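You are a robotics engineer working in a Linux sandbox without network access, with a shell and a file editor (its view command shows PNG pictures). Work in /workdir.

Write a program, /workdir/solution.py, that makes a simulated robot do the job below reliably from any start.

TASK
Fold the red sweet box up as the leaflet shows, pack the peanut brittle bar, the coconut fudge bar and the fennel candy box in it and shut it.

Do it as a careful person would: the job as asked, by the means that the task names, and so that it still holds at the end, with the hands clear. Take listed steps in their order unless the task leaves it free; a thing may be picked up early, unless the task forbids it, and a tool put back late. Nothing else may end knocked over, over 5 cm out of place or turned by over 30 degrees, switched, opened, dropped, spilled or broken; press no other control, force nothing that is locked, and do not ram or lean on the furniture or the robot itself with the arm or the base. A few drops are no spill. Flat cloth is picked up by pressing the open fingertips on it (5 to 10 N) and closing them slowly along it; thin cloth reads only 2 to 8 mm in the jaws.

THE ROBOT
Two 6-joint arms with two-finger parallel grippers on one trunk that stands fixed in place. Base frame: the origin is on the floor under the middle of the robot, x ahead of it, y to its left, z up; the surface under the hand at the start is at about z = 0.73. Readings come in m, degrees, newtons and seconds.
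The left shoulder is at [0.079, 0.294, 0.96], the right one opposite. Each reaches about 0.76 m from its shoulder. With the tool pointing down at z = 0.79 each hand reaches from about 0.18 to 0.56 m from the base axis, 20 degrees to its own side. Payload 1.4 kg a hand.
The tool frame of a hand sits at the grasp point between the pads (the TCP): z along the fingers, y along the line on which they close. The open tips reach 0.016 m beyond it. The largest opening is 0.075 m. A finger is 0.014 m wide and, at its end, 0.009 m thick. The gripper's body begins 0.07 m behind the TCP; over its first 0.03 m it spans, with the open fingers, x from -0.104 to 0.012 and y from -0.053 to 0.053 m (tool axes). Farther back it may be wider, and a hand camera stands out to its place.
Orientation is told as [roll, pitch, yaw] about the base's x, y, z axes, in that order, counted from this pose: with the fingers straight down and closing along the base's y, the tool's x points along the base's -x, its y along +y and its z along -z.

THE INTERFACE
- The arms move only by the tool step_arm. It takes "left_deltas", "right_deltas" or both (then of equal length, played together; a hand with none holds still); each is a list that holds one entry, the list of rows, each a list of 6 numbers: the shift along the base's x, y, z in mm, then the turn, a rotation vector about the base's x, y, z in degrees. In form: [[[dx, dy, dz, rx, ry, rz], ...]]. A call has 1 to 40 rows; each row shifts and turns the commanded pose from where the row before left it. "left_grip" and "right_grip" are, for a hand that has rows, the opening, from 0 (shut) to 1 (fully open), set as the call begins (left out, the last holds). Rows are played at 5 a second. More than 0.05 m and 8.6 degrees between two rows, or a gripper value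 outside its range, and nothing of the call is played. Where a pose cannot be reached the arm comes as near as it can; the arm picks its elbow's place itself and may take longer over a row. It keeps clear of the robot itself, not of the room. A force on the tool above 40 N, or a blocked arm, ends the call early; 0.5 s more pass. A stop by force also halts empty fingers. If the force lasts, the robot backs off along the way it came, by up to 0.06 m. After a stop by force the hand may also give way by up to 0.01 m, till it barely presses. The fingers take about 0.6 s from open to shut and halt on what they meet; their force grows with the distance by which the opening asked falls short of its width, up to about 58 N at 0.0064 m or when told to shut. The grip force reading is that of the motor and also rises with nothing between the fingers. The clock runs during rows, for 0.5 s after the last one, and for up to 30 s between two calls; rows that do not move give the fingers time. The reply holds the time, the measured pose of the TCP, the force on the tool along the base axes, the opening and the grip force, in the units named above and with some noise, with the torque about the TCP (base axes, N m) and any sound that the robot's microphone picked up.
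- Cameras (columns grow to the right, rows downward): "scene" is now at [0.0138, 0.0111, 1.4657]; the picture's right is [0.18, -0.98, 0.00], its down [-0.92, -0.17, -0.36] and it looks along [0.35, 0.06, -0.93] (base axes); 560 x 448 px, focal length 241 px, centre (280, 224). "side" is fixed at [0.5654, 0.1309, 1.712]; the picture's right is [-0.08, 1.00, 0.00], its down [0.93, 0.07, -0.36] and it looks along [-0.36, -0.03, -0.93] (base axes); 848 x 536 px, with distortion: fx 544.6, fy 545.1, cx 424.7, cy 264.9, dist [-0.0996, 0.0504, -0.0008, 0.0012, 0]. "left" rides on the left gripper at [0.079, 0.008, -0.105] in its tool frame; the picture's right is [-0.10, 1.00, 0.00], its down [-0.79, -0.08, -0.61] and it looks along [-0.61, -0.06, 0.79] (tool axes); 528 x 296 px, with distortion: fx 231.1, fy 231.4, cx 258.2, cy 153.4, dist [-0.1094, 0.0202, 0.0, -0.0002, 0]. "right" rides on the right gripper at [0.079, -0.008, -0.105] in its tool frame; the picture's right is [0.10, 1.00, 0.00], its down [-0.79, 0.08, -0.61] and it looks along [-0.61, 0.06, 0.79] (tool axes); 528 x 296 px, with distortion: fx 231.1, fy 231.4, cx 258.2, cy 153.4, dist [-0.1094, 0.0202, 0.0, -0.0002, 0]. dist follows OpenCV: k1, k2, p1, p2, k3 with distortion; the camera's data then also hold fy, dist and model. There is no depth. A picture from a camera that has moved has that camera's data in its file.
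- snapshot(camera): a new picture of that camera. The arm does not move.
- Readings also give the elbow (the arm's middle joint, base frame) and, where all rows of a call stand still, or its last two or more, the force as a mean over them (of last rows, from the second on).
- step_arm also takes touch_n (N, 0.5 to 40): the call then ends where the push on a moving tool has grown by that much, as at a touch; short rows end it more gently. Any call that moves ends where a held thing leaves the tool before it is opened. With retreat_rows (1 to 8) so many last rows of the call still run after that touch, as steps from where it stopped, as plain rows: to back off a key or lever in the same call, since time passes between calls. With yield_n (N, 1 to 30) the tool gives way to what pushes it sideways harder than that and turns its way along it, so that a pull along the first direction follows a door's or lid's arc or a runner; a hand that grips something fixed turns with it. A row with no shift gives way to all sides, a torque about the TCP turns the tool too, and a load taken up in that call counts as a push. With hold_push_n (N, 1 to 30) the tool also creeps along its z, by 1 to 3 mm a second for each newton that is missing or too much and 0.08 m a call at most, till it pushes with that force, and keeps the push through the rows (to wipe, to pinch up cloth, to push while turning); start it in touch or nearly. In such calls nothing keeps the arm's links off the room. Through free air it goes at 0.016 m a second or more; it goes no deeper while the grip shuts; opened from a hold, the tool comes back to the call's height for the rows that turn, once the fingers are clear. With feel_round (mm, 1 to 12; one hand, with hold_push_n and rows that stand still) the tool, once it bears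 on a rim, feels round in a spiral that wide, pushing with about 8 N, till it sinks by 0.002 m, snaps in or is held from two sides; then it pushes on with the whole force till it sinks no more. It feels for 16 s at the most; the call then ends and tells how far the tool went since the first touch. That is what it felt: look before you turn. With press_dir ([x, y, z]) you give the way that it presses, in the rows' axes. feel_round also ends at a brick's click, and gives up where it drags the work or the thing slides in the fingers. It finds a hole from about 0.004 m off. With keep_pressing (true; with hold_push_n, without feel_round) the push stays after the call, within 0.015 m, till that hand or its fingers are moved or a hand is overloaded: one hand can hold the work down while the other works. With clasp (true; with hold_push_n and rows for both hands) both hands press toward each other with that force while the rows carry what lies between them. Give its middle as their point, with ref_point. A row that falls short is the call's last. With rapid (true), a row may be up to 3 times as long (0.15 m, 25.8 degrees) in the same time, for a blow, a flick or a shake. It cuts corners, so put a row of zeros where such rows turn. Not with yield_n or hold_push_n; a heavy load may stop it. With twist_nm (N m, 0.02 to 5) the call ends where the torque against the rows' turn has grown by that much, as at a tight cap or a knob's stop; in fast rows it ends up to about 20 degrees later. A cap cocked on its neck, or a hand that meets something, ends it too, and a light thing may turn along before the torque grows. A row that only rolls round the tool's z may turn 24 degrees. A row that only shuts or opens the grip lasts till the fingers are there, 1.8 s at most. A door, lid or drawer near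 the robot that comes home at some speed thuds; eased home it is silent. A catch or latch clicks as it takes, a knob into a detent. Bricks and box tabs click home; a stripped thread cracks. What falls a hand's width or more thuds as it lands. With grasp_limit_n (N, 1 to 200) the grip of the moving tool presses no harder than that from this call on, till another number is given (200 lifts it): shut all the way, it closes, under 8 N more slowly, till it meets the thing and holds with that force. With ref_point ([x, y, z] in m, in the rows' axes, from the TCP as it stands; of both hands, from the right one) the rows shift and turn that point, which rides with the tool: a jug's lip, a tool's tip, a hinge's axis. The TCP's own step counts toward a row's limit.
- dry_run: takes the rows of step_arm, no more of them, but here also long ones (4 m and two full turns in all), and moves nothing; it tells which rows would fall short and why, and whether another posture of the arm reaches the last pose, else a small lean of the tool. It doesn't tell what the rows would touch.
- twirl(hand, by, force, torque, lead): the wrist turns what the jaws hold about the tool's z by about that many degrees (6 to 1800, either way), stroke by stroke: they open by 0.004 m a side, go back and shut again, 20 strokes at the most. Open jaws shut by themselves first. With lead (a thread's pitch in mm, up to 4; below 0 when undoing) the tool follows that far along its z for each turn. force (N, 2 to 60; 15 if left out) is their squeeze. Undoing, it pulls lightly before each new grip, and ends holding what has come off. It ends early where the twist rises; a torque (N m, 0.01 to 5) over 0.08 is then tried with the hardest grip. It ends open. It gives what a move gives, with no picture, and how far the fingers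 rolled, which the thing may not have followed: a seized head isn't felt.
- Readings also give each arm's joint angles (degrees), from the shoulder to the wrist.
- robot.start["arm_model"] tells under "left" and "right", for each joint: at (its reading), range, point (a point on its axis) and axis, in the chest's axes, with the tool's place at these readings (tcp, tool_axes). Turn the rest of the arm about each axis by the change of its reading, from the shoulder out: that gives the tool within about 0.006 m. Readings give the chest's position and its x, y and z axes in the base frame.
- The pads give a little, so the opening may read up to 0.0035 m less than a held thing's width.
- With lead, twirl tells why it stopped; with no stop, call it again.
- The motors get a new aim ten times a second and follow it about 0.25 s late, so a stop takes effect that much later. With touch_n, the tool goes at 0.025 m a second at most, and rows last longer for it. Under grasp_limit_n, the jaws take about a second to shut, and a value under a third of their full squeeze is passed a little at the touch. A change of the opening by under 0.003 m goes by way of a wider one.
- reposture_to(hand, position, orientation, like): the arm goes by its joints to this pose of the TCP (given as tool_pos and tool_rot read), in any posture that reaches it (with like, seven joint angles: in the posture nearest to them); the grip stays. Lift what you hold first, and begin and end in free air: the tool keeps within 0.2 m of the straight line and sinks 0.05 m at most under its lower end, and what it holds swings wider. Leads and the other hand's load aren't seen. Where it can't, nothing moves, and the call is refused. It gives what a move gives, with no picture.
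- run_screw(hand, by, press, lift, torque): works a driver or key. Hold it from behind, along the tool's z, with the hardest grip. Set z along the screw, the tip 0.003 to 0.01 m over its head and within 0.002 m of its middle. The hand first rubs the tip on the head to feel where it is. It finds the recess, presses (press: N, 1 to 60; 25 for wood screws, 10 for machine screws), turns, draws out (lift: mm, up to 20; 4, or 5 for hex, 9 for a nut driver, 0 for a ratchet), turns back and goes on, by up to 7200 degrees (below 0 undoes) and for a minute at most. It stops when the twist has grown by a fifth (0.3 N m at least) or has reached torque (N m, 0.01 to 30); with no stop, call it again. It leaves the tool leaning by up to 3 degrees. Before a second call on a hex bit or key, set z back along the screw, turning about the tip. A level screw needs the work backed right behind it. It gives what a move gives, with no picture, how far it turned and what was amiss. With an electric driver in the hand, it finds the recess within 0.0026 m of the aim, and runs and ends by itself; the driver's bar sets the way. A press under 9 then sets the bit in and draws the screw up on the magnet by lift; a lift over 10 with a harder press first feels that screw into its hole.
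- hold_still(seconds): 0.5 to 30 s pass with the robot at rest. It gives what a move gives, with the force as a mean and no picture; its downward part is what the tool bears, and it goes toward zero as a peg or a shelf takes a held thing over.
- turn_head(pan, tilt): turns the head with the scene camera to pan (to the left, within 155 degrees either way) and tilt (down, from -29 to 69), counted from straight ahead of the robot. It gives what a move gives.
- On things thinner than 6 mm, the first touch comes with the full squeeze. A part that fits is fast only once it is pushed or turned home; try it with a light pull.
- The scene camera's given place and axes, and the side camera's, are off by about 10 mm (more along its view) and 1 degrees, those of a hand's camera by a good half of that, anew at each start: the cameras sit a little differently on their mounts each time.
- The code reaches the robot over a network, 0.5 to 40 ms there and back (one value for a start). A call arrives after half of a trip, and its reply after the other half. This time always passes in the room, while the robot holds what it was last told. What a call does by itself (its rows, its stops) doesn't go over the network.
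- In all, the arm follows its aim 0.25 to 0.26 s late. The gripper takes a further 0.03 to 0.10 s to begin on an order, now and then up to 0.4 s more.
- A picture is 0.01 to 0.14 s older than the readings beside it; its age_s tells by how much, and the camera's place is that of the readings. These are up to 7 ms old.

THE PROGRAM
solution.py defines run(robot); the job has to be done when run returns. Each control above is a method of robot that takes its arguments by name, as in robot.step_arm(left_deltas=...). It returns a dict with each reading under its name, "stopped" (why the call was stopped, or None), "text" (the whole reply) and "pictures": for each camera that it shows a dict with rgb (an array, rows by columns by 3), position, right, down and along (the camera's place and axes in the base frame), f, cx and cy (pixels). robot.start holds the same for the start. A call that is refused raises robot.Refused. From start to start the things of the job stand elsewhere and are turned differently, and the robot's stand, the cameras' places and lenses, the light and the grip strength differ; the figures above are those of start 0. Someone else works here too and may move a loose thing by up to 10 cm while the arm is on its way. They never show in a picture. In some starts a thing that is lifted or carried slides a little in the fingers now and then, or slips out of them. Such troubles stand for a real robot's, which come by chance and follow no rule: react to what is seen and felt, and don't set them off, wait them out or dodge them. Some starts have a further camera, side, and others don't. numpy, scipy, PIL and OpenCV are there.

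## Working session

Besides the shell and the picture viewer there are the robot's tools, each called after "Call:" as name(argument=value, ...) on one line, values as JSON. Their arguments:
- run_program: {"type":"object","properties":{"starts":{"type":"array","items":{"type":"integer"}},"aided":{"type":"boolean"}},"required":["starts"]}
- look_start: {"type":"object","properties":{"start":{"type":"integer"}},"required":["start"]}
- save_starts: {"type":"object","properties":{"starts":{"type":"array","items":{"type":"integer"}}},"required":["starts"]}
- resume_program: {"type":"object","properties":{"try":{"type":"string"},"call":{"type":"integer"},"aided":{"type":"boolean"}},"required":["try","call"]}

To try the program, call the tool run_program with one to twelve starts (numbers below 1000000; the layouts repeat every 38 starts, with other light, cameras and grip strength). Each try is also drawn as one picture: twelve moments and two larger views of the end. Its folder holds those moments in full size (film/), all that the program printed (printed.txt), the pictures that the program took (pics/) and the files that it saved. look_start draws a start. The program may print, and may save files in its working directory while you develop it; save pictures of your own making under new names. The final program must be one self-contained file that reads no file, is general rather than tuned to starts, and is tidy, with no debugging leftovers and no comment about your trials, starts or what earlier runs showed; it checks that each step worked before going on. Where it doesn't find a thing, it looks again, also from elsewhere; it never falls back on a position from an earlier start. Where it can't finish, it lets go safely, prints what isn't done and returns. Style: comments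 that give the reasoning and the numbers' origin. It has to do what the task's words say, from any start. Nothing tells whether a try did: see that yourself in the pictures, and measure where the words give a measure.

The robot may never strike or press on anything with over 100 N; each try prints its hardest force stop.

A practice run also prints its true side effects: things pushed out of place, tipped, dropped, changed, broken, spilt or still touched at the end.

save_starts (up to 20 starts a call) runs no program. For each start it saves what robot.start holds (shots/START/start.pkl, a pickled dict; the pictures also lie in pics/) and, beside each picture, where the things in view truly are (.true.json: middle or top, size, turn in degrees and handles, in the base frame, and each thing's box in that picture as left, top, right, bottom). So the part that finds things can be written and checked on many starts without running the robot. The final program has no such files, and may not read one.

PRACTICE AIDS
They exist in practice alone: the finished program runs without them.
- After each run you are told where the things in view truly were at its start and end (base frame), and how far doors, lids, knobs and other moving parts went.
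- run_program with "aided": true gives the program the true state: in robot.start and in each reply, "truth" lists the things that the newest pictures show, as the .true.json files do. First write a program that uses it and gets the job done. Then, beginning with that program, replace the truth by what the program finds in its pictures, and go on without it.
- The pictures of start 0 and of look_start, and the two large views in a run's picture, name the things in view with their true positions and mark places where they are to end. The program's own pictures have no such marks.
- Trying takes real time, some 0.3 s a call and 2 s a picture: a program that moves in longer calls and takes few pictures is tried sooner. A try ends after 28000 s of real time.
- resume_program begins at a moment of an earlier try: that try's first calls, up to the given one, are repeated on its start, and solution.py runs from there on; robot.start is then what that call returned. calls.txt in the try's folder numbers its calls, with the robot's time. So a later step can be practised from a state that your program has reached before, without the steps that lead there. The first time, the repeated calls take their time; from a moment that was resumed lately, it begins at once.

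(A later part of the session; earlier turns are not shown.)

```bash
cd /workdir; cat src/10_geometry.py src/20_blank.py
```

```text
"""Fold the red sweet box (a roll-end tray with a tuck lid), pack the three sweets in it and shut it.

Lengths are in mm, angles in degrees, forces in N. The world frame is the robot's base frame with z = 0 on the
table. Poses are 4 x 4 matrices, and most functions take whole arrays of them.

The box frame has its origin in the middle of the box's floor, y toward the lid and x toward the right side wall.
The box is symmetric, so every move is written for the right hand and the right side; the left hand plays it mirrored.
"""
from functools import partial

import cv2
import numpy as np
from scipy.ndimage import distance_transform_edt, map_coordinates
from scipy.optimize import least_squares
from scipy.spatial import cKDTree
from scipy.spatial.transform import Rotation

DEG = np.pi / 180
TABLE = 730                 # height of the table in the base frame
RIGHT, LEFT = 1, -1
EYE = np.eye(4)
X, Y, Z = np.eye(3)


class Trouble(Exception):
    """A step did not go as planned: the hands let go, and the program looks again before it goes on."""


class OutOfReach(Trouble):
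    """An arm could not get where it was sent."""


# ---------------------------------------------------------------------------------------------------- geometry

def sin(a):
    return np.sin(a * DEG)


def cos(a):
    return np.cos(a * DEG)


def atan2(y, x):
    return np.arctan2(y, x) / DEG


def wrap(a):
    return (a + 180) % 360 - 180


def norm(v):
    return np.linalg.norm(v, axis=-1)


def unit(v):
    return v / np.maximum(norm(v), 1e-9)[..., None]


def dot(a, b):
    return (a * b).sum(-1)


def vector(*parts):
    return np.stack(np.broadcast_arrays(*parts), -1).astype(float)


def twist(axis, point=(0, 0, 0)):
    """Generator of the turns about a line."""
    matrix = np.zeros((4, 4))
    matrix[:3, :3] = np.cross(np.eye(3), axis)
    matrix[:3, 3] = -matrix[:3, :3] @ point
    return matrix


def screw(generator, angle):
    angle = np.asarray(angle)[..., None, None]
    return EYE + sin(angle) * generator + (1 - cos(angle)) * (generator @ generator)


TWISTS = [twist(axis) for axis in (X, Y, Z)]


def rx(angle):
    return screw(TWISTS[0], angle)


def ry(angle):
    return screw(TWISTS[1], angle)


def rz(angle):
    return screw(TWISTS[2], angle)


def shift(offset):
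    pose = np.tile(EYE, np.shape(offset)[:-1] + (1, 1))
    pose[..., :3, 3] = offset
    return pose


def frame(x, y, z, origin=(0, 0, 0)):
    pose = shift(origin + 0. * z)
    pose[..., :3, :3] = np.stack([x, y, z], -1)
    return pose


def nudge(step):
    """Pose from a shift and a rotation vector (six numbers)."""
    pose = shift(step[..., :3])
    turns = Rotation.from_rotvec(step[..., 3:].reshape(-1, 3), degrees=True)
    pose[..., :3, :3] = turns.as_matrix().reshape(pose[..., :3, :3].shape)
    return pose


def difference(a, b):
    """The shift and the rotation vector that lead from pose b to pose a."""
    turn = a[..., :3, :3] @ np.swapaxes(b[..., :3, :3], -1, -2)
    turn = Rotation.from_matrix(turn.reshape(-1, 3, 3)).as_rotvec(degrees=True).reshape(turn.shape[:-1])
    return np.concatenate([a[..., :3, 3] - b[..., :3, 3], turn], -1)


def between(a, b, t):
    """Poses on the straight way from a to b."""
    part = nudge(np.multiply.outer(t, difference(b, a)))
    part[..., :3, :3] = part[..., :3, :3] @ a[:3, :3]
    part[..., :3, 3] += a[:3, 3]
    return part


inv = np.linalg.inv


def put(pose, points):
    """Points (one, or rows of them) carried by a pose or by an array of poses."""
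    if np.ndim(points) == 1:
        return pose[..., :3, :3] @ points + pose[..., :3, 3]
    return points @ np.swapaxes(pose[..., :3, :3], -1, -2) + pose[..., None, :3, 3]


def lying(x, y, yaw):
    """Pose of a thing on the table."""
    return shift(vector(x, y, 0)) @ rz(yaw)


def place_of(pose):
    return vector(pose[..., 0, 3], pose[..., 1, 3], atan2(pose[..., 1, 0], pose[..., 0, 0]))


def hull_of(points):
    """The outline of some points, seen from above."""
    return cv2.convexHull(points[:, :2].astype(np.float32))[:, 0]


class Grid:
    """Square cells over a rectangle; arrays over it are indexed by x, then y."""

    def __init__(self, low, high, cell):
        self.low, self.cell = np.array(low, float), cell
        xs, ys = (np.arange(a, b, cell) for a, b in zip(low, high))
        self.points = vector(xs[:, None], ys, 0)
        self.shape = np.array(self.points.shape[:2])

    def index(self, points):
        return (points[..., :2] - self.low) / self.cell

    def read(self, values, points):
        i = np.clip(np.rint(self.index(points)).astype(int), 0, self.shape - 1)
        return values[i[..., 0], i[..., 1]]

    def fill(self, *outlines):
        mask = np.zeros(self.shape, np.uint8)
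        for outline in outlines:
            cv2.fillPoly(mask, [np.rint(16 * self.index(outline)[:, ::-1]).astype(np.int32)], 1, shift=4)
        return mask > 0

    def distance(self, mask):
        """Distance from the marked cells; negative among them."""
        return self.cell * (distance_transform_edt(~mask) - distance_transform_edt(mask)).astype(np.float32)


# ---------------------------------------------------------------------------------------------------- the box

CARD = 3                    # thickness; the creases turn about the card's middle


def mirrored(outline):
    return [(-x, y) for x, y in outline[::-1]]


def whole(half):
    return half + mirrored(half)


# The flat blank, measured in rectified pictures. For each panel: its parent, a point of its crease, the direction
# from the crease to its free end, and its outline (counterclockwise). Angles are 0 when flat, positive folded in.
EAR = [(89.9, 62.8), (142, 62.8), (145.3, 65.5), (145.3, 106), (123, 119.5), (89.9, 122.5)]
PANELS = {
    'base': (None, (0, 59), -Y, whole([(93.3, -59), (93.3, 59)])),      # the lid's weight can rock the box back
    'front': ('base', (0, -59), -Y, whole([(0, -113.5), (7.4, -116.6), (10.5, -124), (89.9, -123.5), (89.9, -59)])),
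    'back': ('base', (0, 59), Y, whole([(89.9, 59), (89.9, 123.8)])),
    'lid': ('back', (0, 123.8), Y, whole([(82, 123.8), (82, 238.5)])),
    'flap': ('lid', (0, 238.5), Y, whole([(78.3, 238.5), (78.3, 279), (75.8, 288), (69, 294.8), (60, 297.3)])),
}
SIDE_PANELS = {
    'front ear': ('front', (89.9, 0), X, [(x, -y) for x, y in EAR[::-1]]),
    'back ear': ('back', (89.9, 0), X, EAR),
    'outer': ('base', (93.3, 0), X, [(93.3, -60.3), (158.3, -60.3), (158.3, 60.3), (93.3, 60.3)]),
    'top': ('outer', (158.3, 0), X, [(158.3, -56), (165.1, -56), (165.1, 56), (158.3, 56)]),
    'inner': ('top', (165.1, 0), X, [(165.1, -56), (228.5, -54), (228.5, 54), (165.1, 56)]),
    'wing': ('lid', (82, 0), X, [(82, 126.5), (95, 129.5), (108, 137.5), (124, 153.5), (138.5, 175),
                                 (138.5, 212.5), (82, 232)]),
}


def on_side(name, side):
    return 'left ' + name if side == LEFT and name in SIDE_PANELS else name


PANELS |= SIDE_PANELS
PANELS |= {on_side(name, LEFT): (on_side(parent, LEFT), (-x, y), -out, mirrored(outline))
           for name, (parent, (x, y), out, outline) in SIDE_PANELS.items()}
NAMES = list(PANELS)
PARENTS = [NAMES.index(parent or 'base') for parent, _, _, _ in PANELS.values()]
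OUTLINES = [vector(*np.transpose(outline), CARD / 2) for _, _, _, outline in PANELS.values()]
CREASES = np.array([twist(np.cross(out, Z), (*point, CARD / 2)) for _, point, out, _ in PANELS.values()])
RIDES_ON = np.eye(len(NAMES), dtype=bool)           # [i, j]: panel i moves when crease j turns
for child, parent in enumerate(PARENTS):
    RIDES_ON[child] |= RIDES_ON[parent]

SHEET = Grid((-290, -185), (290, 360), 1)
OUTSIDE = [SHEET.distance(SHEET.fill(outline)) for outline in OUTLINES]      # in-plane distance from each panel
MIDDLE = np.array([0, 59, 0.])                      # the flat blank's centre of area


def frames(angles):
    """For each panel, the pose that takes it from the flat blank to its folded place in the box frame."""
    poses = screw(CREASES, [angles.get(name, 0) for name in NAMES])
    for child in range(1, len(NAMES)):
        poses[child] = poses[PARENTS[child]] @ poses[child]
    return poses


def panel(name, angles):
    return frames(angles)[NAMES.index(name)]


def corners(angles):
    return np.vstack([put(pose, outline) for pose, outline in zip(frames(angles), OUTLINES)])


def card_distance(points, angles):
    """Distance from points in the box frame to the nearest panel."""
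    nearest = np.inf
    for pose, outside in zip(inv(frames(angles)), OUTSIDE):
        flat = put(pose, points)
        nearest = np.minimum(nearest, np.hypot(np.maximum(SHEET.read(outside, flat), 0), flat[..., 2] - CARD / 2))
    return nearest - CARD / 2


def edge_samples(spacing):
    """Points along all panel outlines, with their outward normals and their panels' numbers."""
    rows = []
    for number, outline in enumerate(OUTLINES):
        for a, b in zip(outline, np.roll(outline, -1, 0)):
            count = int(norm(b - a) / spacing)
            rows += [(*(a + (b - a) * (i + .5) / count), *np.cross(unit(b - a), Z), number) for i in range(count)]
    rows = np.array(rows)
    return rows[:, :3], rows[:, 3:6], rows[:, 6].astype(int)


EDGE_POINTS, EDGE_NORMALS, EDGE_PANELS = edge_samples(6)
EDGE_IS_CUT = np.min([SHEET.read(outside, EDGE_POINTS + 2 * EDGE_NORMALS) for outside in OUTSIDE], 0) > 0


def rim(angles):
    """Points every 24 mm along the card's cut edges, in the box frame."""
    poses, points = frames(angles)[EDGE_PANELS[EDGE_IS_CUT][::4]], EDGE_POINTS[EDGE_IS_CUT][::4]
    return dot(poses[:, :3, :3], points[:, None]) + poses[:, :3, 3]
```

```bash
cd /workdir; cat src/30_arm.py src/40_hand.py
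```

```text
# ---------------------------------------------------------------------------------------------------- the arms

TIP = np.array([0, 0, 16.])         # middle of the fingertips, in the tool frame

# The joints are soft. These figures, per joint from the shoulder out, were fitted to the hand cameras' true places.
FRICTION = np.array([.27, .85, .6, .5, .42, .45])       # how far a moving joint trails its command
SAG = np.array([.03, -.1, .35, -.2, 0, .03])            # where it rests, counted from its command
SOFTNESS = 1 / DEG / np.array([72, 65, 80, 12, 12.5, 12.5])     # degrees for each N m of outer load
FLEX = np.array([0, .05, .01, .48, .86, .71])           # unread bending, degrees for each N m of the arm's weight
GIVE = np.array([.06, .07, .06, .07, .11, .1])          # unread share of the lag behind the command
MASSES = np.array([0, 1.4, 1, .5, .4, .6])              # kg, the link after each joint

# What differs from start to start, with its mean and spread: the six joints' zeros, the shift and turn of the
# shoulder, and the shift and turn of the tool.
ERROR_MEAN = np.array([0, 0, .3, 0, 0, 0, 0, 0, 0, 0, -.85, 0, 1.65, 0, 0, 0, 0, 0])
ERROR_SPREAD = np.array([.3, .4, .4, 3, 2, 3, 12, 4, 4, .2, .3, .2, .5, .5, .5, .3, .3, .3])


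class Arm:
    """Where an arm truly is, and which commands put it where it should be."""

    def __init__(self, side, start):
        self.side, self.name = side, 'right' if side == RIGHT else 'left'
        model = start['arm_model'][self.name]
        self.live = [0, 1, 3, 4, 5, 6]                  # the third of the seven listed joints is a dummy
        chest = Z * (1000 * start['chest position'][2] - TABLE)
        self.axes = unit(np.array(model['axis'], float)[self.live])
        self.pivots = 1000 * np.array(model['point'])[self.live] + chest
        self.twists = np.array([twist(axis, point) for axis, point in zip(self.axes, self.pivots)])
        self.zero = np.array(model['at'])[self.live]
        self.low, self.high = np.array(model['range'], float)[self.live].T
        self.low[2] = 17                                # the elbow is straight at 14 degrees
        left, _, right = np.linalg.svd(np.array(model['tool_axes']))
        self.tool = frame(*(left @ right), 1000 * np.array(model['tcp']) + chest)
        self.errors = ERROR_MEAN.copy()
        self.read(start)
        self.reset()

    def read(self, reply):
        roll, pitch, yaw = reply[self.name + '_tool_rot']
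        position = 1000 * np.array(reply[self.name + '_tool_pos']) - TABLE * Z
        self.reported = shift(position) @ rz(yaw) @ ry(pitch) @ rx(roll) @ ry(180)
        # The joints are told to 0.1 degree only, so they are trimmed to fit the finer tool position.
        self.listed = reply[self.name + '_joint angles']
        joints = np.array(self.listed)[self.live]
        pose, axes, points = self.forward(joints)
        lever = np.cross(axes, pose[:3, 3] - points) * DEG
        self.joints = joints + lever @ np.linalg.solve(lever.T @ lever + 12 * np.eye(3), position - pose[:3, 3])
        self.width = 1000 * reply[self.name + '_gripper_width']

    def reset(self):
        """After a stop the robot takes the measured pose as its command."""
        self.command, self.commanded = self.reported, self.joints
        self.planned, self.lead = self.joints, np.zeros(6)
        self.aim = self.pose()
        self.force, self.point = np.zeros(3), np.zeros(3)

    def forward(self, joints):
        """The ideal arm's tool pose, joint axes and a point on each axis."""
        links = screw(self.twists, joints - self.zero)
        for i in range(1, 6):
            links[..., i, :, :] = links[..., i - 1, :, :] @ links[..., i, :, :]
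        axes = dot(links[..., :3, :3], self.axes[:, None])
        points = dot(links[..., :3, :3], self.pivots[:, None]) + links[..., :3, 3]
        return links[..., 5, :, :] @ self.tool, axes, points

    def true(self, joints, lag=0, errors=None):
        """Like forward, with the arm's errors and its bending under its own weight."""
        errors = self.errors if errors is None else errors
        pose, axes, points = self.forward(joints)
        centres = (points + points[..., [0, 2, 3, 4, 4, 5], :]) / 2
        centres[..., 4, :], centres[..., 5, :] = points[..., 5, :], put(pose, -100 * Z)
        outward = np.triu(np.ones((6, 6))) * MASSES
        weight = -9.81e-3 * np.cross(axes, outward @ centres - outward.sum(1)[:, None] * points)[..., 2]
        lag = lag + np.zeros(6)
        play = .2 * np.tanh(lag / .17) * (np.arange(6) == 0)        # backlash of the first joint
        pose, axes, points = self.forward(joints + errors[..., :6] + FLEX * weight + GIVE * lag + play)
        shoulder = shift(self.pivots[0]) @ nudge(errors[..., 6:12]) @ shift(-self.pivots[0])
        return shoulder @ pose @ nudge(errors[..., 12:]), axes, points

    def pose(self):
        return self.true(self.joints, self.joints - self.commanded)[0]

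    def inverse(self, pose):
        """Joint readings for tool poses in closed form, good to a degree or so. The lengths are the arm model's."""
        x, y, z = np.moveaxis(pose[..., :3, :3], -1, 0)
        wrist = put(pose, np.array([-44, 0, -166.3])) - self.errors[6:9] - (*self.pivots[0, :2], self.pivots[1, 2])
        bearing = atan2(wrist[..., 1], wrist[..., 0])
        out, across = vector(cos(bearing), sin(bearing), 0), vector(-sin(bearing), cos(bearing), 0)
        pitch = atan2(dot(z, out), z[..., 2]) % 360
        ahead = cos(pitch)[..., None] * out - sin(pitch)[..., None] * Z
        u, v = norm(wrist[..., :2]) - 20 - 74 * sin(pitch), wrist[..., 2] - 74 * cos(pitch)
        upper, fore, crook = 264, np.hypot(60, 245), atan2(60, 245)
        stretch = (u * u + v * v - upper ** 2 - fore ** 2) / (2 * upper * fore)
        bend = np.arccos(np.clip(stretch, -1, 1)) / DEG
        shoulder = atan2(u, v) - atan2(fore * sin(bend), upper + fore * cos(bend))
        elbow = bend + crook
        joints = vector(self.side * bearing, shoulder, elbow - 200 * np.maximum(stretch - 1, 0),
                        pitch - shoulder - elbow, np.arccos(np.clip(self.side * dot(z, across), -1, 1)) / DEG,
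                        self.side * atan2(-dot(ahead, y), dot(ahead, x)))
        return joints - self.errors[:6]

    def margin(self, joints):
        """Degrees to the nearest joint limit. Those of a nearly straight elbow give little reach, and count half."""
        to_limits = np.minimum(joints - self.low, self.high - joints)[..., [0, 1, 3, 4, 5]].min(-1)
        return np.minimum(to_limits, np.minimum((joints[..., 2] - 25) / 2, self.high[2] - joints[..., 2]))

    def solve(self, poses, lag=0, joints=None):
        """Joint readings at which the tool truly has these poses, and by how much each pose is missed."""
        joints = self.inverse(poses) if joints is None else joints
        weights = np.array([1, 1, 1, 3.5, 3.5, 3.5])                # a degree counts as 3.5 mm
        for _ in range(10):
            joints = np.clip(joints, self.low + .6, self.high - .6)
            pose, axes, points = self.true(joints, lag)
            miss = difference(poses, pose) * weights
            if np.abs(miss).max() < .05:
                break
            effect = np.concatenate([np.cross(axes, pose[..., None, :3, 3] - points) * DEG, axes], -1) * weights
            pull = dot(effect, miss[..., None, :])
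            effect[np.where(pull > 0, self.high - joints, joints - self.low) < .61] = 0     # it stays at its limit
            damping = .003 + .04 * norm(miss)[..., None, None]      # keeps a stretched arm from overshooting
            normal = effect @ np.swapaxes(effect, -1, -2) + damping * np.eye(6)
            joints = joints + np.clip(np.linalg.solve(normal, effect @ miss[..., None])[..., 0], -15, 15)
        return np.clip(joints, self.low + .6, self.high - .6), norm(miss)

    def torques(self, joints, force, point):
        """N m at each joint for a force at a point of the tool."""
        pose, axes, points = self.forward(joints)
        return np.cross(axes, put(pose, point)[..., None, :] - points) @ force / 1000

    def pressing(self, poses, force):
        """The poses that have to be commanded for the fingertips to press down with this force."""
        joints = self.inverse(poses)
        return self.true(joints + SOFTNESS * self.torques(joints, -force * Z, TIP))[0]

    def rows(self, poses, force, point):
        """Rows for step_arm that take the tool through the poses while its push changes to the given force.

        Each joint is commanded ahead by its friction, in the direction in which it moves, and by its share of the
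        force: that is all that makes the soft arm arrive within a millimetre, or press with a known force.
        """
        joints, miss = self.solve(poses, -self.lead)
        if miss.max() > 20:
            raise OutOfReach(f'the {self.name} arm cannot reach')
        share = np.linspace(0, 1, len(poses) + 1)[1:, None]
        load = SOFTNESS * ((1 - share) * self.torques(joints, self.force, self.point)
                           + share * self.torques(joints, force, point))
        joints = self.solve(poses, -self.lead - load, joints)[0]
        pressing = self.force.any()
        last = self.planned if pressing else self.joints
        leads = [self.lead if pressing else self.commanded - self.joints + SAG]
        for change in np.diff(np.vstack([last, joints]), axis=0):
            leads.append(np.clip(leads[-1] + 4 * change, -FRICTION, FRICTION))
        joints = self.solve(poses, -np.array(leads[1:]) - load, joints)[0]
        commanded = np.clip(joints + leads[1:] + load - SAG, self.low + .6, self.high - .6)
        commands = np.concatenate([[self.command], self.forward(commanded)[0]])
        self.command, self.commanded, self.planned, self.lead = commands[-1], commanded[-1], joints[-1], leads[-1]
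        self.aim, self.force, self.point = poses[-1], force, point
        rows = difference(commands[1:], commands[:-1])
        parts = 1 + np.maximum(norm(rows[:, :3]) / 49, norm(rows[:, 3:]) / 8.5).astype(int)     # a row's limits
        return np.repeat(rows / parts[:, None], parts, 0)

# ---------------------------------------------------------------------------------------------------- the hands

DOWN = frame(-Y, -X, -Z)            # in the box frame: fingers down, closing along x, the camera toward the front
FLIP = np.diag([1., -1, 1, 1])      # keeps a mirrored tool frame right-handed
OPEN = 75
ARM_GAP = 160                       # the robot stops an arm whose middle line comes this near to the other's
BEAM = np.array([(-200, -420, 95), (165, 420, 170)])        # the plate that the arms stand on; it can overhang the table


def finger_points(spacing, length):
    """Points on the finger at +y when the jaws are shut: a blunt tip, and a gusset that grows toward the tool's -x."""
    zs, backs, thicknesses = np.transpose([(-55, -65, 19), (-40, -52, 19), (-26, -41, 13), (-13, -30, 9),
                                           (0, -19, 9), (8, -11, 9), (16, -5, 9)])
    return np.array([(x, y, z) for z in np.arange(16, -length, -spacing)
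                     for back in [np.interp(z, zs, backs)] for x in np.linspace(back, 6, 2 + int((6 - back) / spacing / 2))
                     for y in (0, np.interp(z, zs, thicknesses))])


def block(low, high, spacing):
    """Points on the surface of a cuboid."""
    axes = [np.linspace(a, b, 2 + int((b - a) / spacing)) for a, b in zip(low, high)]
    points = vector(*np.meshgrid(*axes)).reshape(-1, 3)
    return points[((points == low) | (points == high)).any(1)]


FINGER = finger_points(9, 70)
BODY = block((-104, -53, -100), (12, 53, -70), 22)
WRIST = block((-80, -36, -190), (-10, 36, -125), 40)
CAMERA = put(shift(vector(79, 0, -105)) @ ry(-37.6), block((-21, -21, -25), (21, 21, 0), 30))
BALLS = np.array([(-45, 0, -85, 58), (-45, 0, -125, 52), (-44, 0, -166, 52), (75, 0, -115, 28),
                  (0, 0, 5, 12), (-25, 0, -40, 35)], float)         # the hand in rough: centres and radii


def hand_parts(width):
    finger = FINGER + Y * width / 2
    return [finger, finger * (1, -1, 1), BODY, WRIST, CAMERA]


def tilted(lean, pitch, yaw=0):
    """Tool axes in the box frame: its body leans toward +x and pitches to the front; at yaw 90 the camera is at +x."""
    return ry(lean) @ rx(pitch) @ rz(yaw) @ DOWN


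def at(place, turn, point=TIP):
    """The pose with these axes that has a point of the tool at the place."""
    return shift(np.asarray(place, float)) @ turn @ shift(-np.asarray(point, float))


def moved(pose, offset):
    return shift(np.asarray(offset, float)) @ pose


def backed(pose, distance):
    return pose @ shift(-distance * Z)


def ramp(a, b, count):
    """Evenly spaced values after a, up to b."""
    return np.linspace(a, b, count + 1)[1:]


class Hand(Arm):
    """go and travel take world poses; move and approach take poses in the box frame, mirrored for the left hand."""

    def __init__(self, job, side):
        super().__init__(side, job.robot.start)
        self.job, self.mirror = job, np.diag([side, 1., 1, 1])
        self.flip = EYE if side == RIGHT else FLIP
        self.mount = inv(self.reported) @ camera_pose(job.robot.start['pictures'][self.name])
        self.load = np.zeros((0, 3))                # points of a sweet in the jaws
        self.holding = None                         # the grip with which it holds the box

    @property
    def other(self):
        return self.job.hands[-self.side]

    @property
    def angles(self):
        """The box's fold angles as this hand sees them: its own side is the right one."""
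        swap = {on_side(name, a): on_side(name, a * self.side) for name in SIDE_PANELS for a in (RIGHT, LEFT)}
        return {name: self.job.angles[swap.get(name, name)] for name in NAMES}

    def expect(self, *outcomes):
        self.job.expect(*[{on_side(name, self.side): angle for name, angle in outcome.items()} for outcome in outcomes])

    def world(self, poses, box=None):
        return (self.job.box if box is None else box) @ self.mirror @ poses @ self.flip

    def local(self, poses):
        return self.mirror @ inv(self.job.box) @ poses @ self.flip

    def here(self):
        return self.local(self.pose())

    def there(self):
        return self.local(self.aim)

    def go(self, *poses, grip=None, squeeze=200, force=None, point=TIP, step=30, turn=7, wait=0):
        """Move in straight lines through the poses, by at most step mm and turn degrees a row.

        force is what the given point of the tool presses with at the end; a plain number presses down.
        """
        way, last = [], self.aim
        for pose in np.concatenate([np.reshape(part, (-1, 4, 4)) for part in poses or [last]]):
            change = difference(pose, last)
            way += list(between(last, pose, ramp(0, 1, 1 + int(max(norm(change[:3]) / step, norm(change[3:]) / turn)))))
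            last = pose
        if force is None:
            force, point = self.force, self.point
        force = -force * Z if np.isscalar(force) else force
        way += [last] * (int(norm(force - self.force) / 4) - len(way))      # a quicker rise trips the force stop
        extras = {} if grip is None else {self.name + '_grip': min(grip / OPEN, 1), 'grasp_limit_n': squeeze}
        rows = np.vstack([self.rows(np.array(way), force, np.asarray(point, float)), np.zeros((wait, 6))])
        for first in range(0, len(rows), 40):
            reply = self.job.call('step_arm', **{self.name + '_deltas': [rows[first:first + 40].tolist()]}, **extras)
            if any('out of reach' in key for key in reply):
                self.settle()
                raise OutOfReach(f'the {self.name} hand fell short')
            if reply['stopped']:
                # Card that slides off a fingertip stops a call too. That is harmless, but both arms go slack.
                holder = self.other.aim, self.other.force, self.other.point
                self.reset()
                self.other.reset()
                if 'left the tool' not in reply['stopped']:
                    raise Trouble(reply['stopped'])
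                if self.other.holding:
                    self.other.go(holder[0], force=holder[1], point=holder[2])
                nearest = norm(difference(np.array(way), self.aim) * (1, 1, 1, 3, 3, 3)).argmin()
                return self.go(way[nearest:], grip=grip, squeeze=squeeze, force=force, point=point, step=step, wait=wait)
        return reply

    def settle(self):
        """Command the present pose outright. After rows that fell short, the robot's command is not what they add up to."""
        pose, listed = self.reported, list(self.listed)
        self.reset()
        self.job.call('reposture_to', hand=self.name, position=((pose[:3, 3] + TABLE * Z) / 1000).tolist(), like=listed,
                      orientation=Rotation.from_matrix((pose @ ry(180))[:3, :3]).as_euler('xyz', True).tolist())

    def lag(self):
        """How far the tool is from its aim; a degree counts as 3 mm."""
        return norm(difference(self.aim, self.pose()) * (1, 1, 1, 3, 3, 3))

    def move(self, *poses, force=None, point=TIP, **options):
        if force is not None and not np.isscalar(force):
            force = (self.job.box @ self.mirror)[:3, :3] @ force
        return self.go(*map(self.world, poses), force=force, point=put(self.flip, np.asarray(point, float)), **options)

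    def insist(self, point, direction, most=8):
        """Push harder along a direction of the box frame until the point has got to its aim. Returns the push."""
        way = (self.job.box @ self.mirror)[:3, :3] @ direction
        point = put(self.flip, np.asarray(point, float))
        for _ in range(3):
            short = (put(self.aim, point) - put(self.pose(), point)) @ way
            softness = 1000 * DEG * SOFTNESS @ self.torques(self.joints, way, point) ** 2       # mm for each N
            force = self.force + way * short / softness
            if abs(short) < 2.5 or norm(force) > most:
                break
            self.go(force=force, point=point)
        return self.force @ way

    # ---- keeping clear

    def links(self, joints):
        """Points along the arm's middle line, from the elbow to the wrist."""
        pose, _, points = self.forward(joints)
        nodes = np.stack([points[..., 2, :], points[..., 3, :], put(pose, BALLS[2, :3])], -2)
        return np.array([np.interp((0, .25, .5, .75, 1, 1.5, 2), range(3), row) for row in np.eye(3)]).T @ nodes

    def points(self, poses, width):
        return put(poses, np.vstack([*hand_parts(width), self.load]))

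    def bulk(self):
        """The hand and the forearm where they are now, as convex sets of points."""
        links, cube = self.links(self.joints), block((-45,) * 3, (45,) * 3, 99)
        return ([put(self.pose(), part) for part in hand_parts(self.width)]
                + [np.vstack([a + cube, b + cube]) for a, b in zip(links, links[1:])])

    def elbow_room(self, poses):
        """Distance of the hand from the room's things and from where the robot refuses to go, as dry runs map it."""
        centres, radii = put(poses, BALLS[:, :3]), BALLS[:, 3]
        beyond = np.maximum(BEAM[0] - centres, centres - BEAM[1])
        beam = norm(np.maximum(beyond, 0)) + np.minimum(beyond.max(-1), 0)
        shoulder = norm(centres - (*self.pivots[0, :2], 220)) - 60
        mast = norm(centres[..., :2]) - 15
        return (np.min([beam, shoulder, mast, self.job.room.clearance(centres)], 0) - radii).min(-1)

    def ease(self, poses):
        """How comfortably the hand has each pose: degrees to a joint's limit, or half the mm to an obstacle."""
        return np.minimum(self.margin(self.inverse(poses)), self.elbow_room(poses) / 2)

    def clearances(self, joints, width):
        """Distances from the table, the card, the other hand, the room and the other arm, and what is wanted of each."""
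        poses = self.true(joints)[0]
        points = self.points(poses, width)
        other = self.other
        hand = cKDTree(other.points(other.pose(), other.width)).query(points, distance_upper_bound=60)[0]
        arm = cKDTree(other.links(other.joints)).query(self.links(joints))[0] - ARM_GAP
        found = vector(points[..., 2].min(-1), self.job.card_distance(points).min(-1), np.minimum(hand.min(-1), 60),
                       self.elbow_room(poses), arm.min(-1))
        return found, np.array([45, 22, 30, 15, 12])

    def travel(self, pose, grip=None):
        """Go to a pose through free air, by the joints; where the direct way is not clear, round by sampled points."""
        goal, miss = self.solve(pose)
        if miss > 10:
            raise OutOfReach(f'the {self.name} arm cannot reach')
        width, ends = self.width if grip is None else grip, np.array([self.planned, goal])
        at_ends, wanted = self.clearances(ends, width)
        best, options = (-np.inf, None), [ends]
        for attempt in range(12):
            for nodes in options:
                counts = 1 + (np.abs(np.diff(nodes, axis=0)).max(-1) / 4).astype(int)
                path = np.vstack([ramp(a, b, count) for a, b, count in zip(nodes, nodes[1:], counts)])
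                tips = put(self.forward(np.vstack([ends[0], path]))[0], TIP)
                gone = np.cumsum(norm(np.diff(tips, axis=0)))[:, None]
                # Near its ends a way may be as tight as they are.
                needed = np.minimum(wanted, np.minimum(at_ends[0] + .25 * gone, at_ends[1] + .25 * (gone[-1] - gone)))
                score = min((self.clearances(path, width)[0] - needed).min(), -2) - len(path) / 50
                best = max(best, (score, path), key=lambda option: option[0])
            if best[0] > -4 - attempt / 2:
                if self.permitted(best[1]):
                    self.go(self.true(best[1])[0], grip=grip, force=0, step=50, turn=8.5)
                    if self.lag() > 18:
                        self.settle()
                        raise OutOfReach(f'the {self.name} arm did not arrive')
                    return
                best = -np.inf, None
            options = [np.vstack([ends[0], *self.detours(pose, 40 + 15 * attempt), goal]) for _ in range(10)]
        raise OutOfReach(f'the {self.name} hand finds no clear way')

    def permitted(self, path):
        """Whether the robot lets the arm pass through these joint angles."""
        commands = np.concatenate([[self.command], self.forward(path[::-1][::1 + len(path) // 40][::-1])[0]])
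        rows = difference(commands[1:], commands[:-1])
        return 'fall short' not in self.job.call('dry_run', **{self.name + '_deltas': [rows.tolist()]})['text']

    def detours(self, pose, size):
        """One or two random sets of joint angles above the ends of a way."""
        rng, ends = self.job.rng, (self.aim, pose)
        if rng.random() < .4:
            ends = [self.true((self.planned + self.inverse(pose)) / 2)[0]]
        for end in ends:
            via = moved(backed(end, rng.uniform(0, size)), rng.normal(0, size / 3, 3) + Z * rng.uniform(0, size))
            yield np.clip(self.inverse(via), np.maximum(self.low + 3, (-180, -90, 25, -90, 0, -120)), self.high - 3)

    def retreat(self):
        """Let go of whatever the fingers touch, and draw them back."""
        self.holding, self.load = None, np.zeros((0, 3))
        self.job.fresh &= not 5 < self.job.angles['back'] < 45      # the box may rock back
        self.go(force=0)
        self.go(grip=max(self.width + 10, 26), wait=3)
        for back, up in ((50, 15), (25, 40), (0, 50)):
            pose = moved(backed(self.aim, back), up * Z)
            if self.ease(pose) > min(self.ease(self.aim), 2):
                return self.go(pose, step=15)

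    def approach(self, pose, grip=None):
        self.travel(self.world(pose), grip)

    def upright(self, places, tilt=0, yaw=0):
        """World poses with the fingertips at the places, the camera toward the shoulder and the fingers tilted outward."""
        away = places - self.pivots[0]
        return at(places, rz(atan2(away[..., 1], away[..., 0])) @ ry(180 - tilt) @ rz(yaw))

    def park(self):
        """Get out of the other hand's way."""
        poses = np.array([self.upright(vector(x, -self.side * y, z), tilt)
                          for z, tilt in ((280, 22), (215, 0)) for y in (350, 305, 260) for x in (290, 250, 330)])
        found, wanted = self.clearances(self.inverse(poses), OPEN)
        pose = poses[np.minimum((found - wanted).min(1), np.minimum(self.ease(poses) - 5, 0)).argmax()]
        if norm(put(self.aim, TIP) - put(pose, TIP)) > 20:
            self.travel(pose)

    def clear_way(self):
        if not self.other.holding:
            self.other.park()

    # ---- looking

    def snap(self):
        view = View(self, self.job.call('snapshot', camera=self.name)['pictures'][self.name])
        self.blind = view.border | shadow(self.mount, *hand_parts(OPEN)[:3])
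        return view

    def snap_from(self, pose):
        """A list with the view from there, or an empty one if the hand cannot get there."""
        try:
            self.travel(pose, OPEN)
        except OutOfReach:
            return []
        return [self.snap()]

    def lookouts(self, points, near, far):
        """Random poses with the camera aimed at the points, their joint angles, and the share of the points in view."""
        rng, count = self.job.rng, 4000
        turns = rz(rng.uniform(0, 360, count)) @ ry(180 - 60 * np.sqrt(rng.random(count))) @ rz(rng.uniform(0, 360, count))
        # The aim lies above the picture's middle, clear of the fingers.
        aims = self.mount @ rx(rng.uniform(0, 22, count)) @ shift(np.outer(rng.uniform(near, far, count), Z))
        poses = shift((points.min(0) + points.max(0)) / 2 - (turns @ aims)[:, :3, 3]) @ turns
        poses = poses[(self.ease(poses) > 8) & ((poses @ self.mount)[:, 0, 3] > 200)][:300]     # not from over the beam
        joints = self.inverse(poses)
        found, wanted = self.clearances(joints, OPEN)
        poses, joints = (values[(found > wanted + 5).all(1)] for values in (poses, joints))
        return poses, joints, 1 - look_up(self.blind, project(EYE, put(inv(poses @ self.mount), points))).mean(-1)
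```

```bash
cd /workdir; cat src/50_sight.py
```

```text
# ---------------------------------------------------------------------------------------------------- pictures

# Only the hand cameras are used: they are the ones that can be tied to the fingertips.
FOCAL, CENTRE, SIZE = 232, np.array([320, 184]), (640, 368)         # the pictures are redrawn without distortion


def camera_pose(picture):
    left, _, right = np.linalg.svd([picture['right'], picture['down'], picture['along']])
    return frame(*(left @ right), 1000 * np.array(picture['position']) - TABLE * Z)


def project(camera, points):
    local = (points - camera[:3, 3]) @ camera[:3, :3]
    return FOCAL * local[..., :2] / np.maximum(local[..., 2:], 10) + CENTRE


def look_up(image, pixels):
    return image[np.clip(pixels[..., 1] + .5, 0, SIZE[1] - 1).astype(int),
                 np.clip(pixels[..., 0] + .5, 0, SIZE[0] - 1).astype(int)]


def blend(image, pixels):
    return cv2.remap(image, pixels.astype(np.float32), None, cv2.INTER_LINEAR, borderMode=cv2.BORDER_REPLICATE)


def disc(radius):
    return cv2.getStructuringElement(cv2.MORPH_ELLIPSE, (2 * radius + 1, 2 * radius + 1))


def grown(mask, radius):
    return (cv2.dilate if radius > 0 else cv2.erode)(mask.astype(np.uint8), disc(abs(radius))) > 0


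def shadow(camera, *parts):
    """The pixels that convex sets of points cover."""
    mask = np.zeros(SIZE[::-1], np.uint8)
    for points in parts:
        points = points[(points - camera[:3, 3]) @ camera[:3, 2] > 10]
        if len(points) > 2:
            cv2.fillConvexPoly(mask, cv2.convexHull(np.rint(8 * project(camera, points)).astype(np.int32)), 1, shift=3)
    return mask > 0


class View:
    """A picture from a hand, with the state of the arms when it was taken."""

    def __init__(self, hand, picture):
        self.side, self.joints, self.lag, self.width = hand.side, hand.joints, hand.joints - hand.commanded, hand.width
        lens = np.array([[picture['f'], 0, picture['cx'] - .5], [0, picture['fy'], picture['cy'] - .5], [0, 0, 1]])
        ideal = np.array([[FOCAL, 0, CENTRE[0]], [0, FOCAL, CENTRE[1]], [0, 0, 1.]])
        source = cv2.initUndistortRectifyMap(lens, np.array(picture['dist'], float), None, ideal, SIZE, cv2.CV_32FC2)[0]
        self.rgb = cv2.remap(picture['rgb'], source, None, cv2.INTER_CUBIC, borderMode=cv2.BORDER_REPLICATE)
        self.border = ((source < 2) | (source > np.array(picture['rgb'].shape[1::-1]) - 3)).any(-1)
        self.border[[0, -1]] = self.border[:, [0, -1]] = True
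        self.other = hand.other.bulk()
        self.develop()
        self.settle(hand)

    def develop(self):
        red, green, _ = np.moveaxis(self.rgb.astype(np.float32), -1, 0)
        self.redness = red - 1.1 * green                    # about nought on the table, the fingers and white paper
        self.card = cv2.blur(red - 1.8 * green, (3, 3)) > 4         # the orange and pink wrappers are paler than this

    def settle(self, hand):
        """Work out where the camera was and what the robot hid, from the hand's present calibration."""
        self.camera = hand.true(self.joints, self.lag)[0] @ hand.mount
        own = shadow(hand.mount, *hand_parts(self.width)[:3], hand.load)
        self.blind = self.border | grown(own, 3) | grown(shadow(self.camera, *self.other), 4)

    def sees(self, points):
        return ~look_up(self.blind, project(self.camera, points))


def find_edges(image, camera, points, across, reach, floor):
    """How far (in pixels) along each direction the image falls off most sharply, and by what share of its level."""
    steps = np.arange(-reach - 3, reach + 3.1, .5)
    pixel = norm(points - camera[:3, 3]) / FOCAL
    profile = blend(image, project(camera, points[:, None] + across[:, None] * np.outer(pixel, steps)[..., None]))
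    drop, steps = profile[:, 2:-6] - profile[:, 6:-2], steps[4:-4]
    share = drop / np.maximum(profile[:, :-8], floor)
    best = (share * np.exp(-(steps / reach) ** 2 / 2)).argmax(1)
    offset = steps[best]
    for _ in range(3):              # the edge is at the middle of the fall
        weight = np.maximum(drop, 1e-3) ** 3 * np.exp(-((steps - offset[:, None]) / 1.6) ** 4)
        offset = weight @ steps / weight.sum(1)
    return offset, share[np.arange(len(best)), best]


def robust_step(effects, misses, noise, scale, state, spread):
    """The change of a state that best explains the misses, with Cauchy weights and a prior of nought; its covariance."""
    effects, change = effects * spread, np.zeros(len(state))
    for _ in range(5):
        weights = 1 / noise ** 2 / (1 + ((misses - effects @ change) / scale) ** 2)
        normal = effects.T @ (effects * weights[:, None]) + np.eye(len(state))
        change = np.linalg.solve(normal, effects.T @ (weights * misses) - state / spread)
    return change * spread, inv(normal) * np.outer(spread, spread)


def facing(along, sight, outward):
    """Unit vectors square to an edge and to the line of sight, on the outward side."""
    across = unit(np.cross(along, sight))
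    return across * np.where(dot(across, outward) < 0, -1, 1)[:, None]


def twist_effects(points, across, centre):
    """How far a shift (mm) and a turn about the centre (degrees) move the points across their edges."""
    return np.hstack([across, np.cross(points - centre, across) * DEG])


def fit_mount(hand, views):
    """The camera's place in the tool frame, from the outlines of the open fingers. Its given place is 5 mm off."""
    outer = [(4.2, 3.3, 15), (6.4, 6.8, -14), (6, 19.1, -42)]       # ridges of the finger at +y, from its pad's plane
    inner = [(2, .1, 15.1), (-5.2, -.3, 14), (-18.7, 0, 0), (-30.4, .8, -13), (-52.2, 2.1, -38)]
    rows = []
    for side in (1, -1):
        for ridge, outward in ((outer, side), (inner, -side)):
            ridge = (np.array(ridge) + Y * OPEN / 2) * (1, side, 1)
            for a, b in zip(ridge, ridge[1:]):
                count = int(norm(b - a) / 2.5)
                rows += [(a + (b - a) * (i + .5) / count, b - a, Y * outward) for i in range(count)]
    points, along, outward = np.swapaxes(rows, 0, 1)
    across = facing(along, hand.mount[:3, 3] - points, outward)
    dark = -cv2.GaussianBlur(np.mean([np.sqrt(view.rgb + np.float32(4)).sum(-1) for view in views], 0), (0, 0), .8)

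    trials = vector(*np.mgrid[-15:16, -15:16, -18:19:3]).reshape(-1, 3) @ hand.mount[:3, :3].T
    inside, outside = (blend(dark, project(hand.mount, points + gap * across + trials[:, None])) for gap in (-.7, .7))
    state = np.r_[trials[np.sqrt(np.maximum(inside - outside, 0)).sum(1).argmax()], 0, 0, 0]
    for reach in (4, 3, 2.5):
        mount = inv(nudge(state)) @ hand.mount
        offset, fall = find_edges(dark, mount, points, across, reach, 1)
        pixel, good = norm(points - mount[:3, 3]) / FOCAL, fall > .6
        effects = twist_effects(points, across, 0) / pixel[:, None]
        state += robust_step(effects[good], offset[good], .6, .5, state, np.array([6, 6, 6, .45, .45, .45]))[0]
    return inv(nudge(state)) @ hand.mount


# ---------------------------------------------------------------------------------------------------- seeing the box

def card_hits(eye, targets, poses):
    """For each panel and ray: where the ray meets it (0 at the eye, 1 at the ray's target), or infinity."""
    start, flat = put(inv(poses), eye)[:, None], put(inv(poses), targets)
    along = (CARD / 2 - start[..., 2]) / ((flat - start)[..., 2] + 1e-9)
    spots = start + along[..., None] * (flat - start)
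    inside = np.array([SHEET.read(outside, spot) < 0 for outside, spot in zip(OUTSIDE, spots)])
    return np.where(inside & (along > 0), along, np.inf)


def visible_edges(camera, poses):
    """Points of the edges that a picture should show, the way out across each, their panels, and whether card lies behind."""
    own, eye = poses[EDGE_PANELS], camera[:3, 3]
    points = dot(own[:, :3, :3], EDGE_POINTS[:, None]) + own[:, :3, 3]
    up, outward, sight = own[:, :3, 2], dot(own[:, :3, :3], EDGE_NORMALS[:, None]), eye - points
    points = points + up * np.sign(dot(up, sight))[:, None] * CARD / 2
    across, distance = facing(np.cross(up, outward), sight, outward), norm(sight)
    pixel = distance[:, None] / FOCAL
    within = card_hits(eye, points - 1.5 * pixel * across, poses)
    beyond = card_hits(eye, points + (1 + 2 * pixel) * across, poses)
    covered = np.isfinite(within).any(0)
    within[EDGE_PANELS, np.arange(len(points))] = np.inf
    in_front = np.minimum(within, beyond).min(0) > 1 - 5 / distance
    # A cut edge shows the card's pale core, so it can be seen against other panels as well.
    core_shows = EDGE_IS_CUT & (CARD * dot(outward, unit(sight)) > .8 * pixel[:, 0])
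    backed_by_card = np.isfinite(beyond).any(0)
    good = covered & in_front & (~backed_by_card | core_shows | (EDGE_IS_CUT & (beyond.min(0) > 1 + 12 / distance)))
    return points[good], across[good], EDGE_PANELS[good], backed_by_card[good]


def crease_effects(poses, points, across, panels):
    """How far a degree at each crease moves the points across their edges."""
    turns = poses @ CREASES @ inv(poses)
    return dot(put(turns, points), across).T * RIDES_ON[panels] * DEG


def stray_share(views, poses):
    """The share of the box's silhouette in which the views show no red."""
    models = [shadow(view.camera, *map(put, poses, OUTLINES)) & ~view.blind for view in views]
    return sum(grown(model & ~view.card, -2).sum() for model, view in zip(models, views)) / (np.sum(models) + 1)


class Fit:
    """The box's pose and fold angles that best fit the edges in some views, near a guess with the given spreads."""

    def __init__(self, views, box, angles, box_spread, angle_spread=0, slack=(.8, .15), reaches=(10, 6, 4, 2.5, 2)):
        count = len(NAMES)
        # The state: a nudge of the box, the changes of the angles, and a small nudge for each view's own error.
        spread = np.r_[box_spread, angle_spread + np.zeros(count), np.tile(np.repeat(slack, 3), len(views))] + 1e-4
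        state, self.guess = np.zeros(len(spread)), angles
        for reach in reaches:
            self.update(box, angles, state)
            rows = [np.zeros((0, len(state) + 3))]
            for number, view in enumerate(views):
                own = slice(6 + count + 6 * number, 12 + count + 6 * number)
                poses = self.nudged(self.box, state[own]) @ frames(self.angles)
                points, across, panels, on_red = visible_edges(view.camera, poses)
                pixel = norm(points - view.camera[:3, 3]) / FOCAL
                seen = view.sees(points + 2 * pixel[:, None] * across) & view.sees(points - 2 * pixel[:, None] * across)
                if seen.any():
                    points, across, panels, pixel = points[seen], across[seen], panels[seen], pixel[seen]
                    offset, fall = find_edges(view.redness, view.camera, points, across, reach, 25)
                    inward, rise = find_edges(view.redness, view.camera, points, -across, reach, 25)
                    rising = on_red[seen] & (fall < .2) & (rise > fall)      # a shaded panel before a lit one
                    offset, fall = np.where(rising, -inward, offset), np.where(rising, rise, fall)
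                    effects = np.zeros((len(points), len(state)))
                    effects[:, :6] = effects[:, own] = twist_effects(points, across, self.box[:3, 3])
                    effects[:, 6:6 + count] = crease_effects(poses, points, across, panels)
                    good = (fall > .15) & view.sees(points + (offset * pixel)[:, None] * across)
                    rows.append(np.c_[effects, offset * pixel, pixel, good])
            rows = np.vstack(rows)
            effects, misses, pixel, good = rows[:, :-3], rows[:, -3], rows[:, -2], rows[:, -1] > 0
            # Neighbouring points err alike, so each counts as no better than a pixel and a millimetre.
            change, self.covariance = robust_step(effects[good], misses[good], pixel[good] + 1, pixel[good] * reach / 4,
                                                  state, spread)
            state += change
        self.update(box, angles, state)
        matched = good & (np.abs(misses - effects @ change) < .6 * pixel + .7)
        self.matched, self.share = matched.sum(), matched.sum() / max(len(rows), 1)
        self.doubt = np.sqrt(np.diag(self.covariance))[:6 + count]
        telling = (effects[:, 6:6 + count] / pixel[:, None]) ** 2
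        self.support = dict(zip(NAMES, matched @ telling / (telling.sum(0) + .05)))     # the same share for each crease
        self.stray = stray_share(views, self.box @ frames(self.angles))
        self.score = self.matched - (~matched).sum() / 3 - 1500 * self.stray
        self.sound = self.share > .62 and self.stray < .015 and self.matched > 50 * len(views)

    @staticmethod
    def nudged(box, step):
        return moved(nudge(np.r_[0, 0, 0, step[3:]]) @ moved(box, -box[:3, 3]), box[:3, 3] + step[:3])

    def update(self, box, angles, state):
        self.box = self.nudged(box, state[:6])
        self.angles = {name: angles.get(name, 0) + change for name, change in zip(NAMES, state[6:])}
        self.angles['lid'] = min(self.angles['lid'], 93)        # then it lies on the side walls


def search_box(views, angles, place, reach, turn):
    """Rough poses, within reach and turn of a place, at which the silhouette has red inside and none outside; best first."""
    images = [cv2.GaussianBlur(np.where(view.card, 1., -1) * ~view.blind, (0, 0), 2) for view in views]

    def scan(centre, step, count, yaws):
        offsets = step * vector(*np.mgrid[-count:count + 1, -count:count + 1], 0).reshape(-1, 3)
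        for yaw in yaws:
            scores = 0
            for view, image in zip(views, images):
                points, across, _, on_red = visible_edges(view.camera, lying(*centre + Z * yaw) @ frames(angles))
                points, across = points[~on_red][::3] + offsets[:, None], across[~on_red][::3] * (2 + step / 1.5)
                scores = scores + sum(weight * look_up(image, project(view.camera, points + side * across)).sum(1)
                                      for side, weight in ((-1, 1), (1, -.7)))
            yield scores.max(), *(centre + offsets[scores.argmax()] + Z * yaw)

    rough = np.array(list(scan(place, 14, int(reach / 14), np.arange(-turn, turn + 1, 8))))
    peaks = rough[(rough[:, 0] >= np.roll(rough[:, 0], 1)) & (rough[:, 0] >= np.roll(rough[:, 0], -1))]
    fine = [max(scan(peak[1:], 3.5, 5, np.arange(-8, 9, 2))) for peak in peaks[np.argsort(-peaks[:, 0])[:4]]]
    return [lying(*place) for _, *place in sorted(fine, reverse=True)]


# ---------------------------------------------------------------------------------------------------- table and sweets

FLOOR = Grid((-100, -800), (1000, 800), 4)
# Size and hue of the sweets, the longest first. Hue is the direction of the colour defined below.
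SWEETS = {'peanut brittle bar': ((105, 42, 16), -52), 'coconut fudge bar': ((90, 44, 17), 22),
          'fennel candy box': ((70, 46, 18), -135)}


def colours(view, blur=3):
    """log(red / green) and log(blue / green): less the table's, that is free of shadows and colour casts."""
    logs = np.log(cv2.blur(view.rgb.astype(np.float32), (blur, blur)) + 2)
    return logs[..., [0, 2]] - logs[..., 1:2]


def wrapper(name, view, tint, in_box):
    """The pixels that have the colour of a sweet's wrapper. Blur makes a colour paler, but keeps its hue."""
    colour = colours(view) - tint - (.1 * in_box, 0)        # the light in the box is redder
    hue = wrap(atan2(colour[..., 1], colour[..., 0]) - SWEETS[name][1])
    card = colour[..., 0] > .65 if in_box else grown(view.card, 3)
    return (np.abs(hue) < 32 - 4 * in_box) & (norm(colour) > .2) & ~card & ~view.blind


def on_floor(views, images, height=0):
    """The mean of the images over the views that see each cell of the table."""
    total, count = 0, 1e-3
    for view, image in zip(views, images):
        pixels = project(view.camera, FLOOR.points + Z * height)
        seen = ~look_up(view.blind, pixels) & (norm(FLOOR.points - view.camera[:3, 3]) < 700)
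        total, count = total + seen * look_up(image, pixels), count + seen
    return total / count


def peaks_of(values, blur, count):
    """Places of the highest hills in a map of the table."""
    values = cv2.GaussianBlur(values, (0, 0), blur / FLOOR.cell)
    tops = (values == cv2.dilate(values, disc(5))) & (values > .3 * values.max())
    return FLOOR.points[tops][np.argsort(-values[tops])[:count]]


def footprint(name, margin=0):
    length, width, _ = SWEETS[name][0]
    return vector([-1, 1, 1, -1], [-1, -1, 1, 1], 0) * (length / 2 + margin, width / 2 + margin, 0)


def solid(name):
    return np.vstack([footprint(name), footprint(name) + Z * SWEETS[name][0][2]])


def sweet_distance(name, pose, points):
    size = np.array(SWEETS[name][0])
    return norm(np.maximum(np.abs(put(inv(pose), points) - Z * size / 2) - size / 2, 0))


def hulls(mask):
    """Convex hulls of a mask's patches: once with small gaps closed, once with gaps as wide as a label."""
    for patches in (grown(grown(mask, 3), -3), grown(grown(grown(grown(mask, -1), 1), 15), -15)):
        for outline in cv2.findContours(patches.astype(np.uint8), cv2.RETR_EXTERNAL, cv2.CHAIN_APPROX_SIMPLE)[0]:
            yield cv2.convexHull(outline)[:, 0]


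def find_sweet(name, views, tints, base=0):
    """Where a sweet may lie, base mm over the table: pairs of a doubt in mm and a pose, the best first.

    The wrapper's colour runs round the label, so the hull of a patch of that colour is the sweet's silhouette.
    In the box, only the top face keeps its colour.
    """
    shape = solid(name)[4 if base else 0:] + base * Z
    (length, width, _), found = SWEETS[name][0], []
    ways = vector(cos(np.arange(0, 360, 10)), sin(np.arange(0, 360, 10))).T
    for view in views:
        eye = view.camera[:3, 3]
        for hull in hulls(wrapper(name, view, tints[view.side], base > 0)):
            rays = unit(np.c_[(hull - CENTRE) / FOCAL, np.ones(len(hull))]) @ view.camera[:3, :3].T
            if rays[:, 2].max() > -.3:                      # too slanting a sight
                continue
            spots = eye + rays * (shape[:, 2].mean() - eye[2]) / rays[:, 2:]
            centre, sides, yaw = cv2.minAreaRect(spots[:, :2].astype(np.float32))
            if not .6 < sides[0] * sides[1] / length / width < 3.5:
                continue
            pixel, extents = norm(spots.mean(0) - eye) / FOCAL, (hull @ ways).max(0)

            def misses(place):
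                seen = project(view.camera, put(lying(*place), shape))
                return pixel * ((seen @ ways).max(0) - extents)

            fit = min((least_squares(misses, (*centre, yaw + turn), loss='soft_l1', max_nfev=15) for turn in (0, 90)),
                      key=lambda fit: fit.cost)
            if np.abs(fit.fun).mean() < 2 + pixel:
                found.append((np.abs(fit.fun).mean() + 2 * pixel, moved(lying(*fit.x), base * Z)))
    return sorted(found, key=lambda option: option[0])


class Room:
    """Where the table is, and how far it is from there to anything that stands on it or behind it."""

    def __init__(self):
        self.free = 450 - norm(FLOOR.points)            # until it has been seen: nothing tall stands this near
        self.table = self.posts = self.free

    def survey(self, views, tints, own):
        """The job's own things, given as convex sets of points, hide free table."""
        bare = [(norm(colours(view, 5) - tints[view.side]) < .07) | grown(shadow(view.camera, *own), 3) for view in views]
        known = FLOOR.fill(*map(hull_of, own))
        table = grown(grown((on_floor(views, bare) > .3) | grown(known, 3), 1), -3)
        pieces = cv2.connectedComponents(table.astype(np.uint8))[1]
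        table = grown(pieces == np.bincount(pieces[known & table]).argmax(), 2)
        pieces = cv2.connectedComponents((~table).astype(np.uint8))[1]
        table |= np.bincount(pieces.ravel())[pieces] < 45           # specks under 3 cm across
        # The near edge is the longest straight piece of the rim by the robot. On this side of it there is nothing to hit.
        rim, normals = FLOOR.points[table & ~grown(table, -1) & ~grown(known, 5)], put(rz(np.arange(-70, 71)), X)
        steps = np.arange(100, 420, 2)
        votes = (np.abs((normals @ rim.T)[:, None] - steps[:, None]) < 6).sum(-1)
        turn, step = np.unravel_index(votes.argmax(), votes.shape)
        beyond = FLOOR.points @ normals[turn] - steps[step]
        robot = (np.abs(FLOOR.points) < (200, 460, 1)).all(-1)
        things = ~table & ~robot & ((beyond > 20) | (norm(FLOOR.points) > 590))
        self.table = -FLOOR.distance(table & (beyond > 0))
        self.free = FLOOR.distance(things)
        self.posts = FLOOR.distance(things & ~grown(grown(things, -10), 16))

    def clearance(self, points):
        """Wide things are leaflets, which lean back. Slim ones stand upright, and count as 150 mm tall."""
        height = points[..., 2]
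        shrink = 1 - .4 * height / np.maximum(norm(points[..., :2]), 200)
        return np.minimum(FLOOR.read(self.free, points * shrink[..., None]),
                          np.hypot(FLOOR.read(self.posts, points), np.maximum(height - 150, 0)))
```

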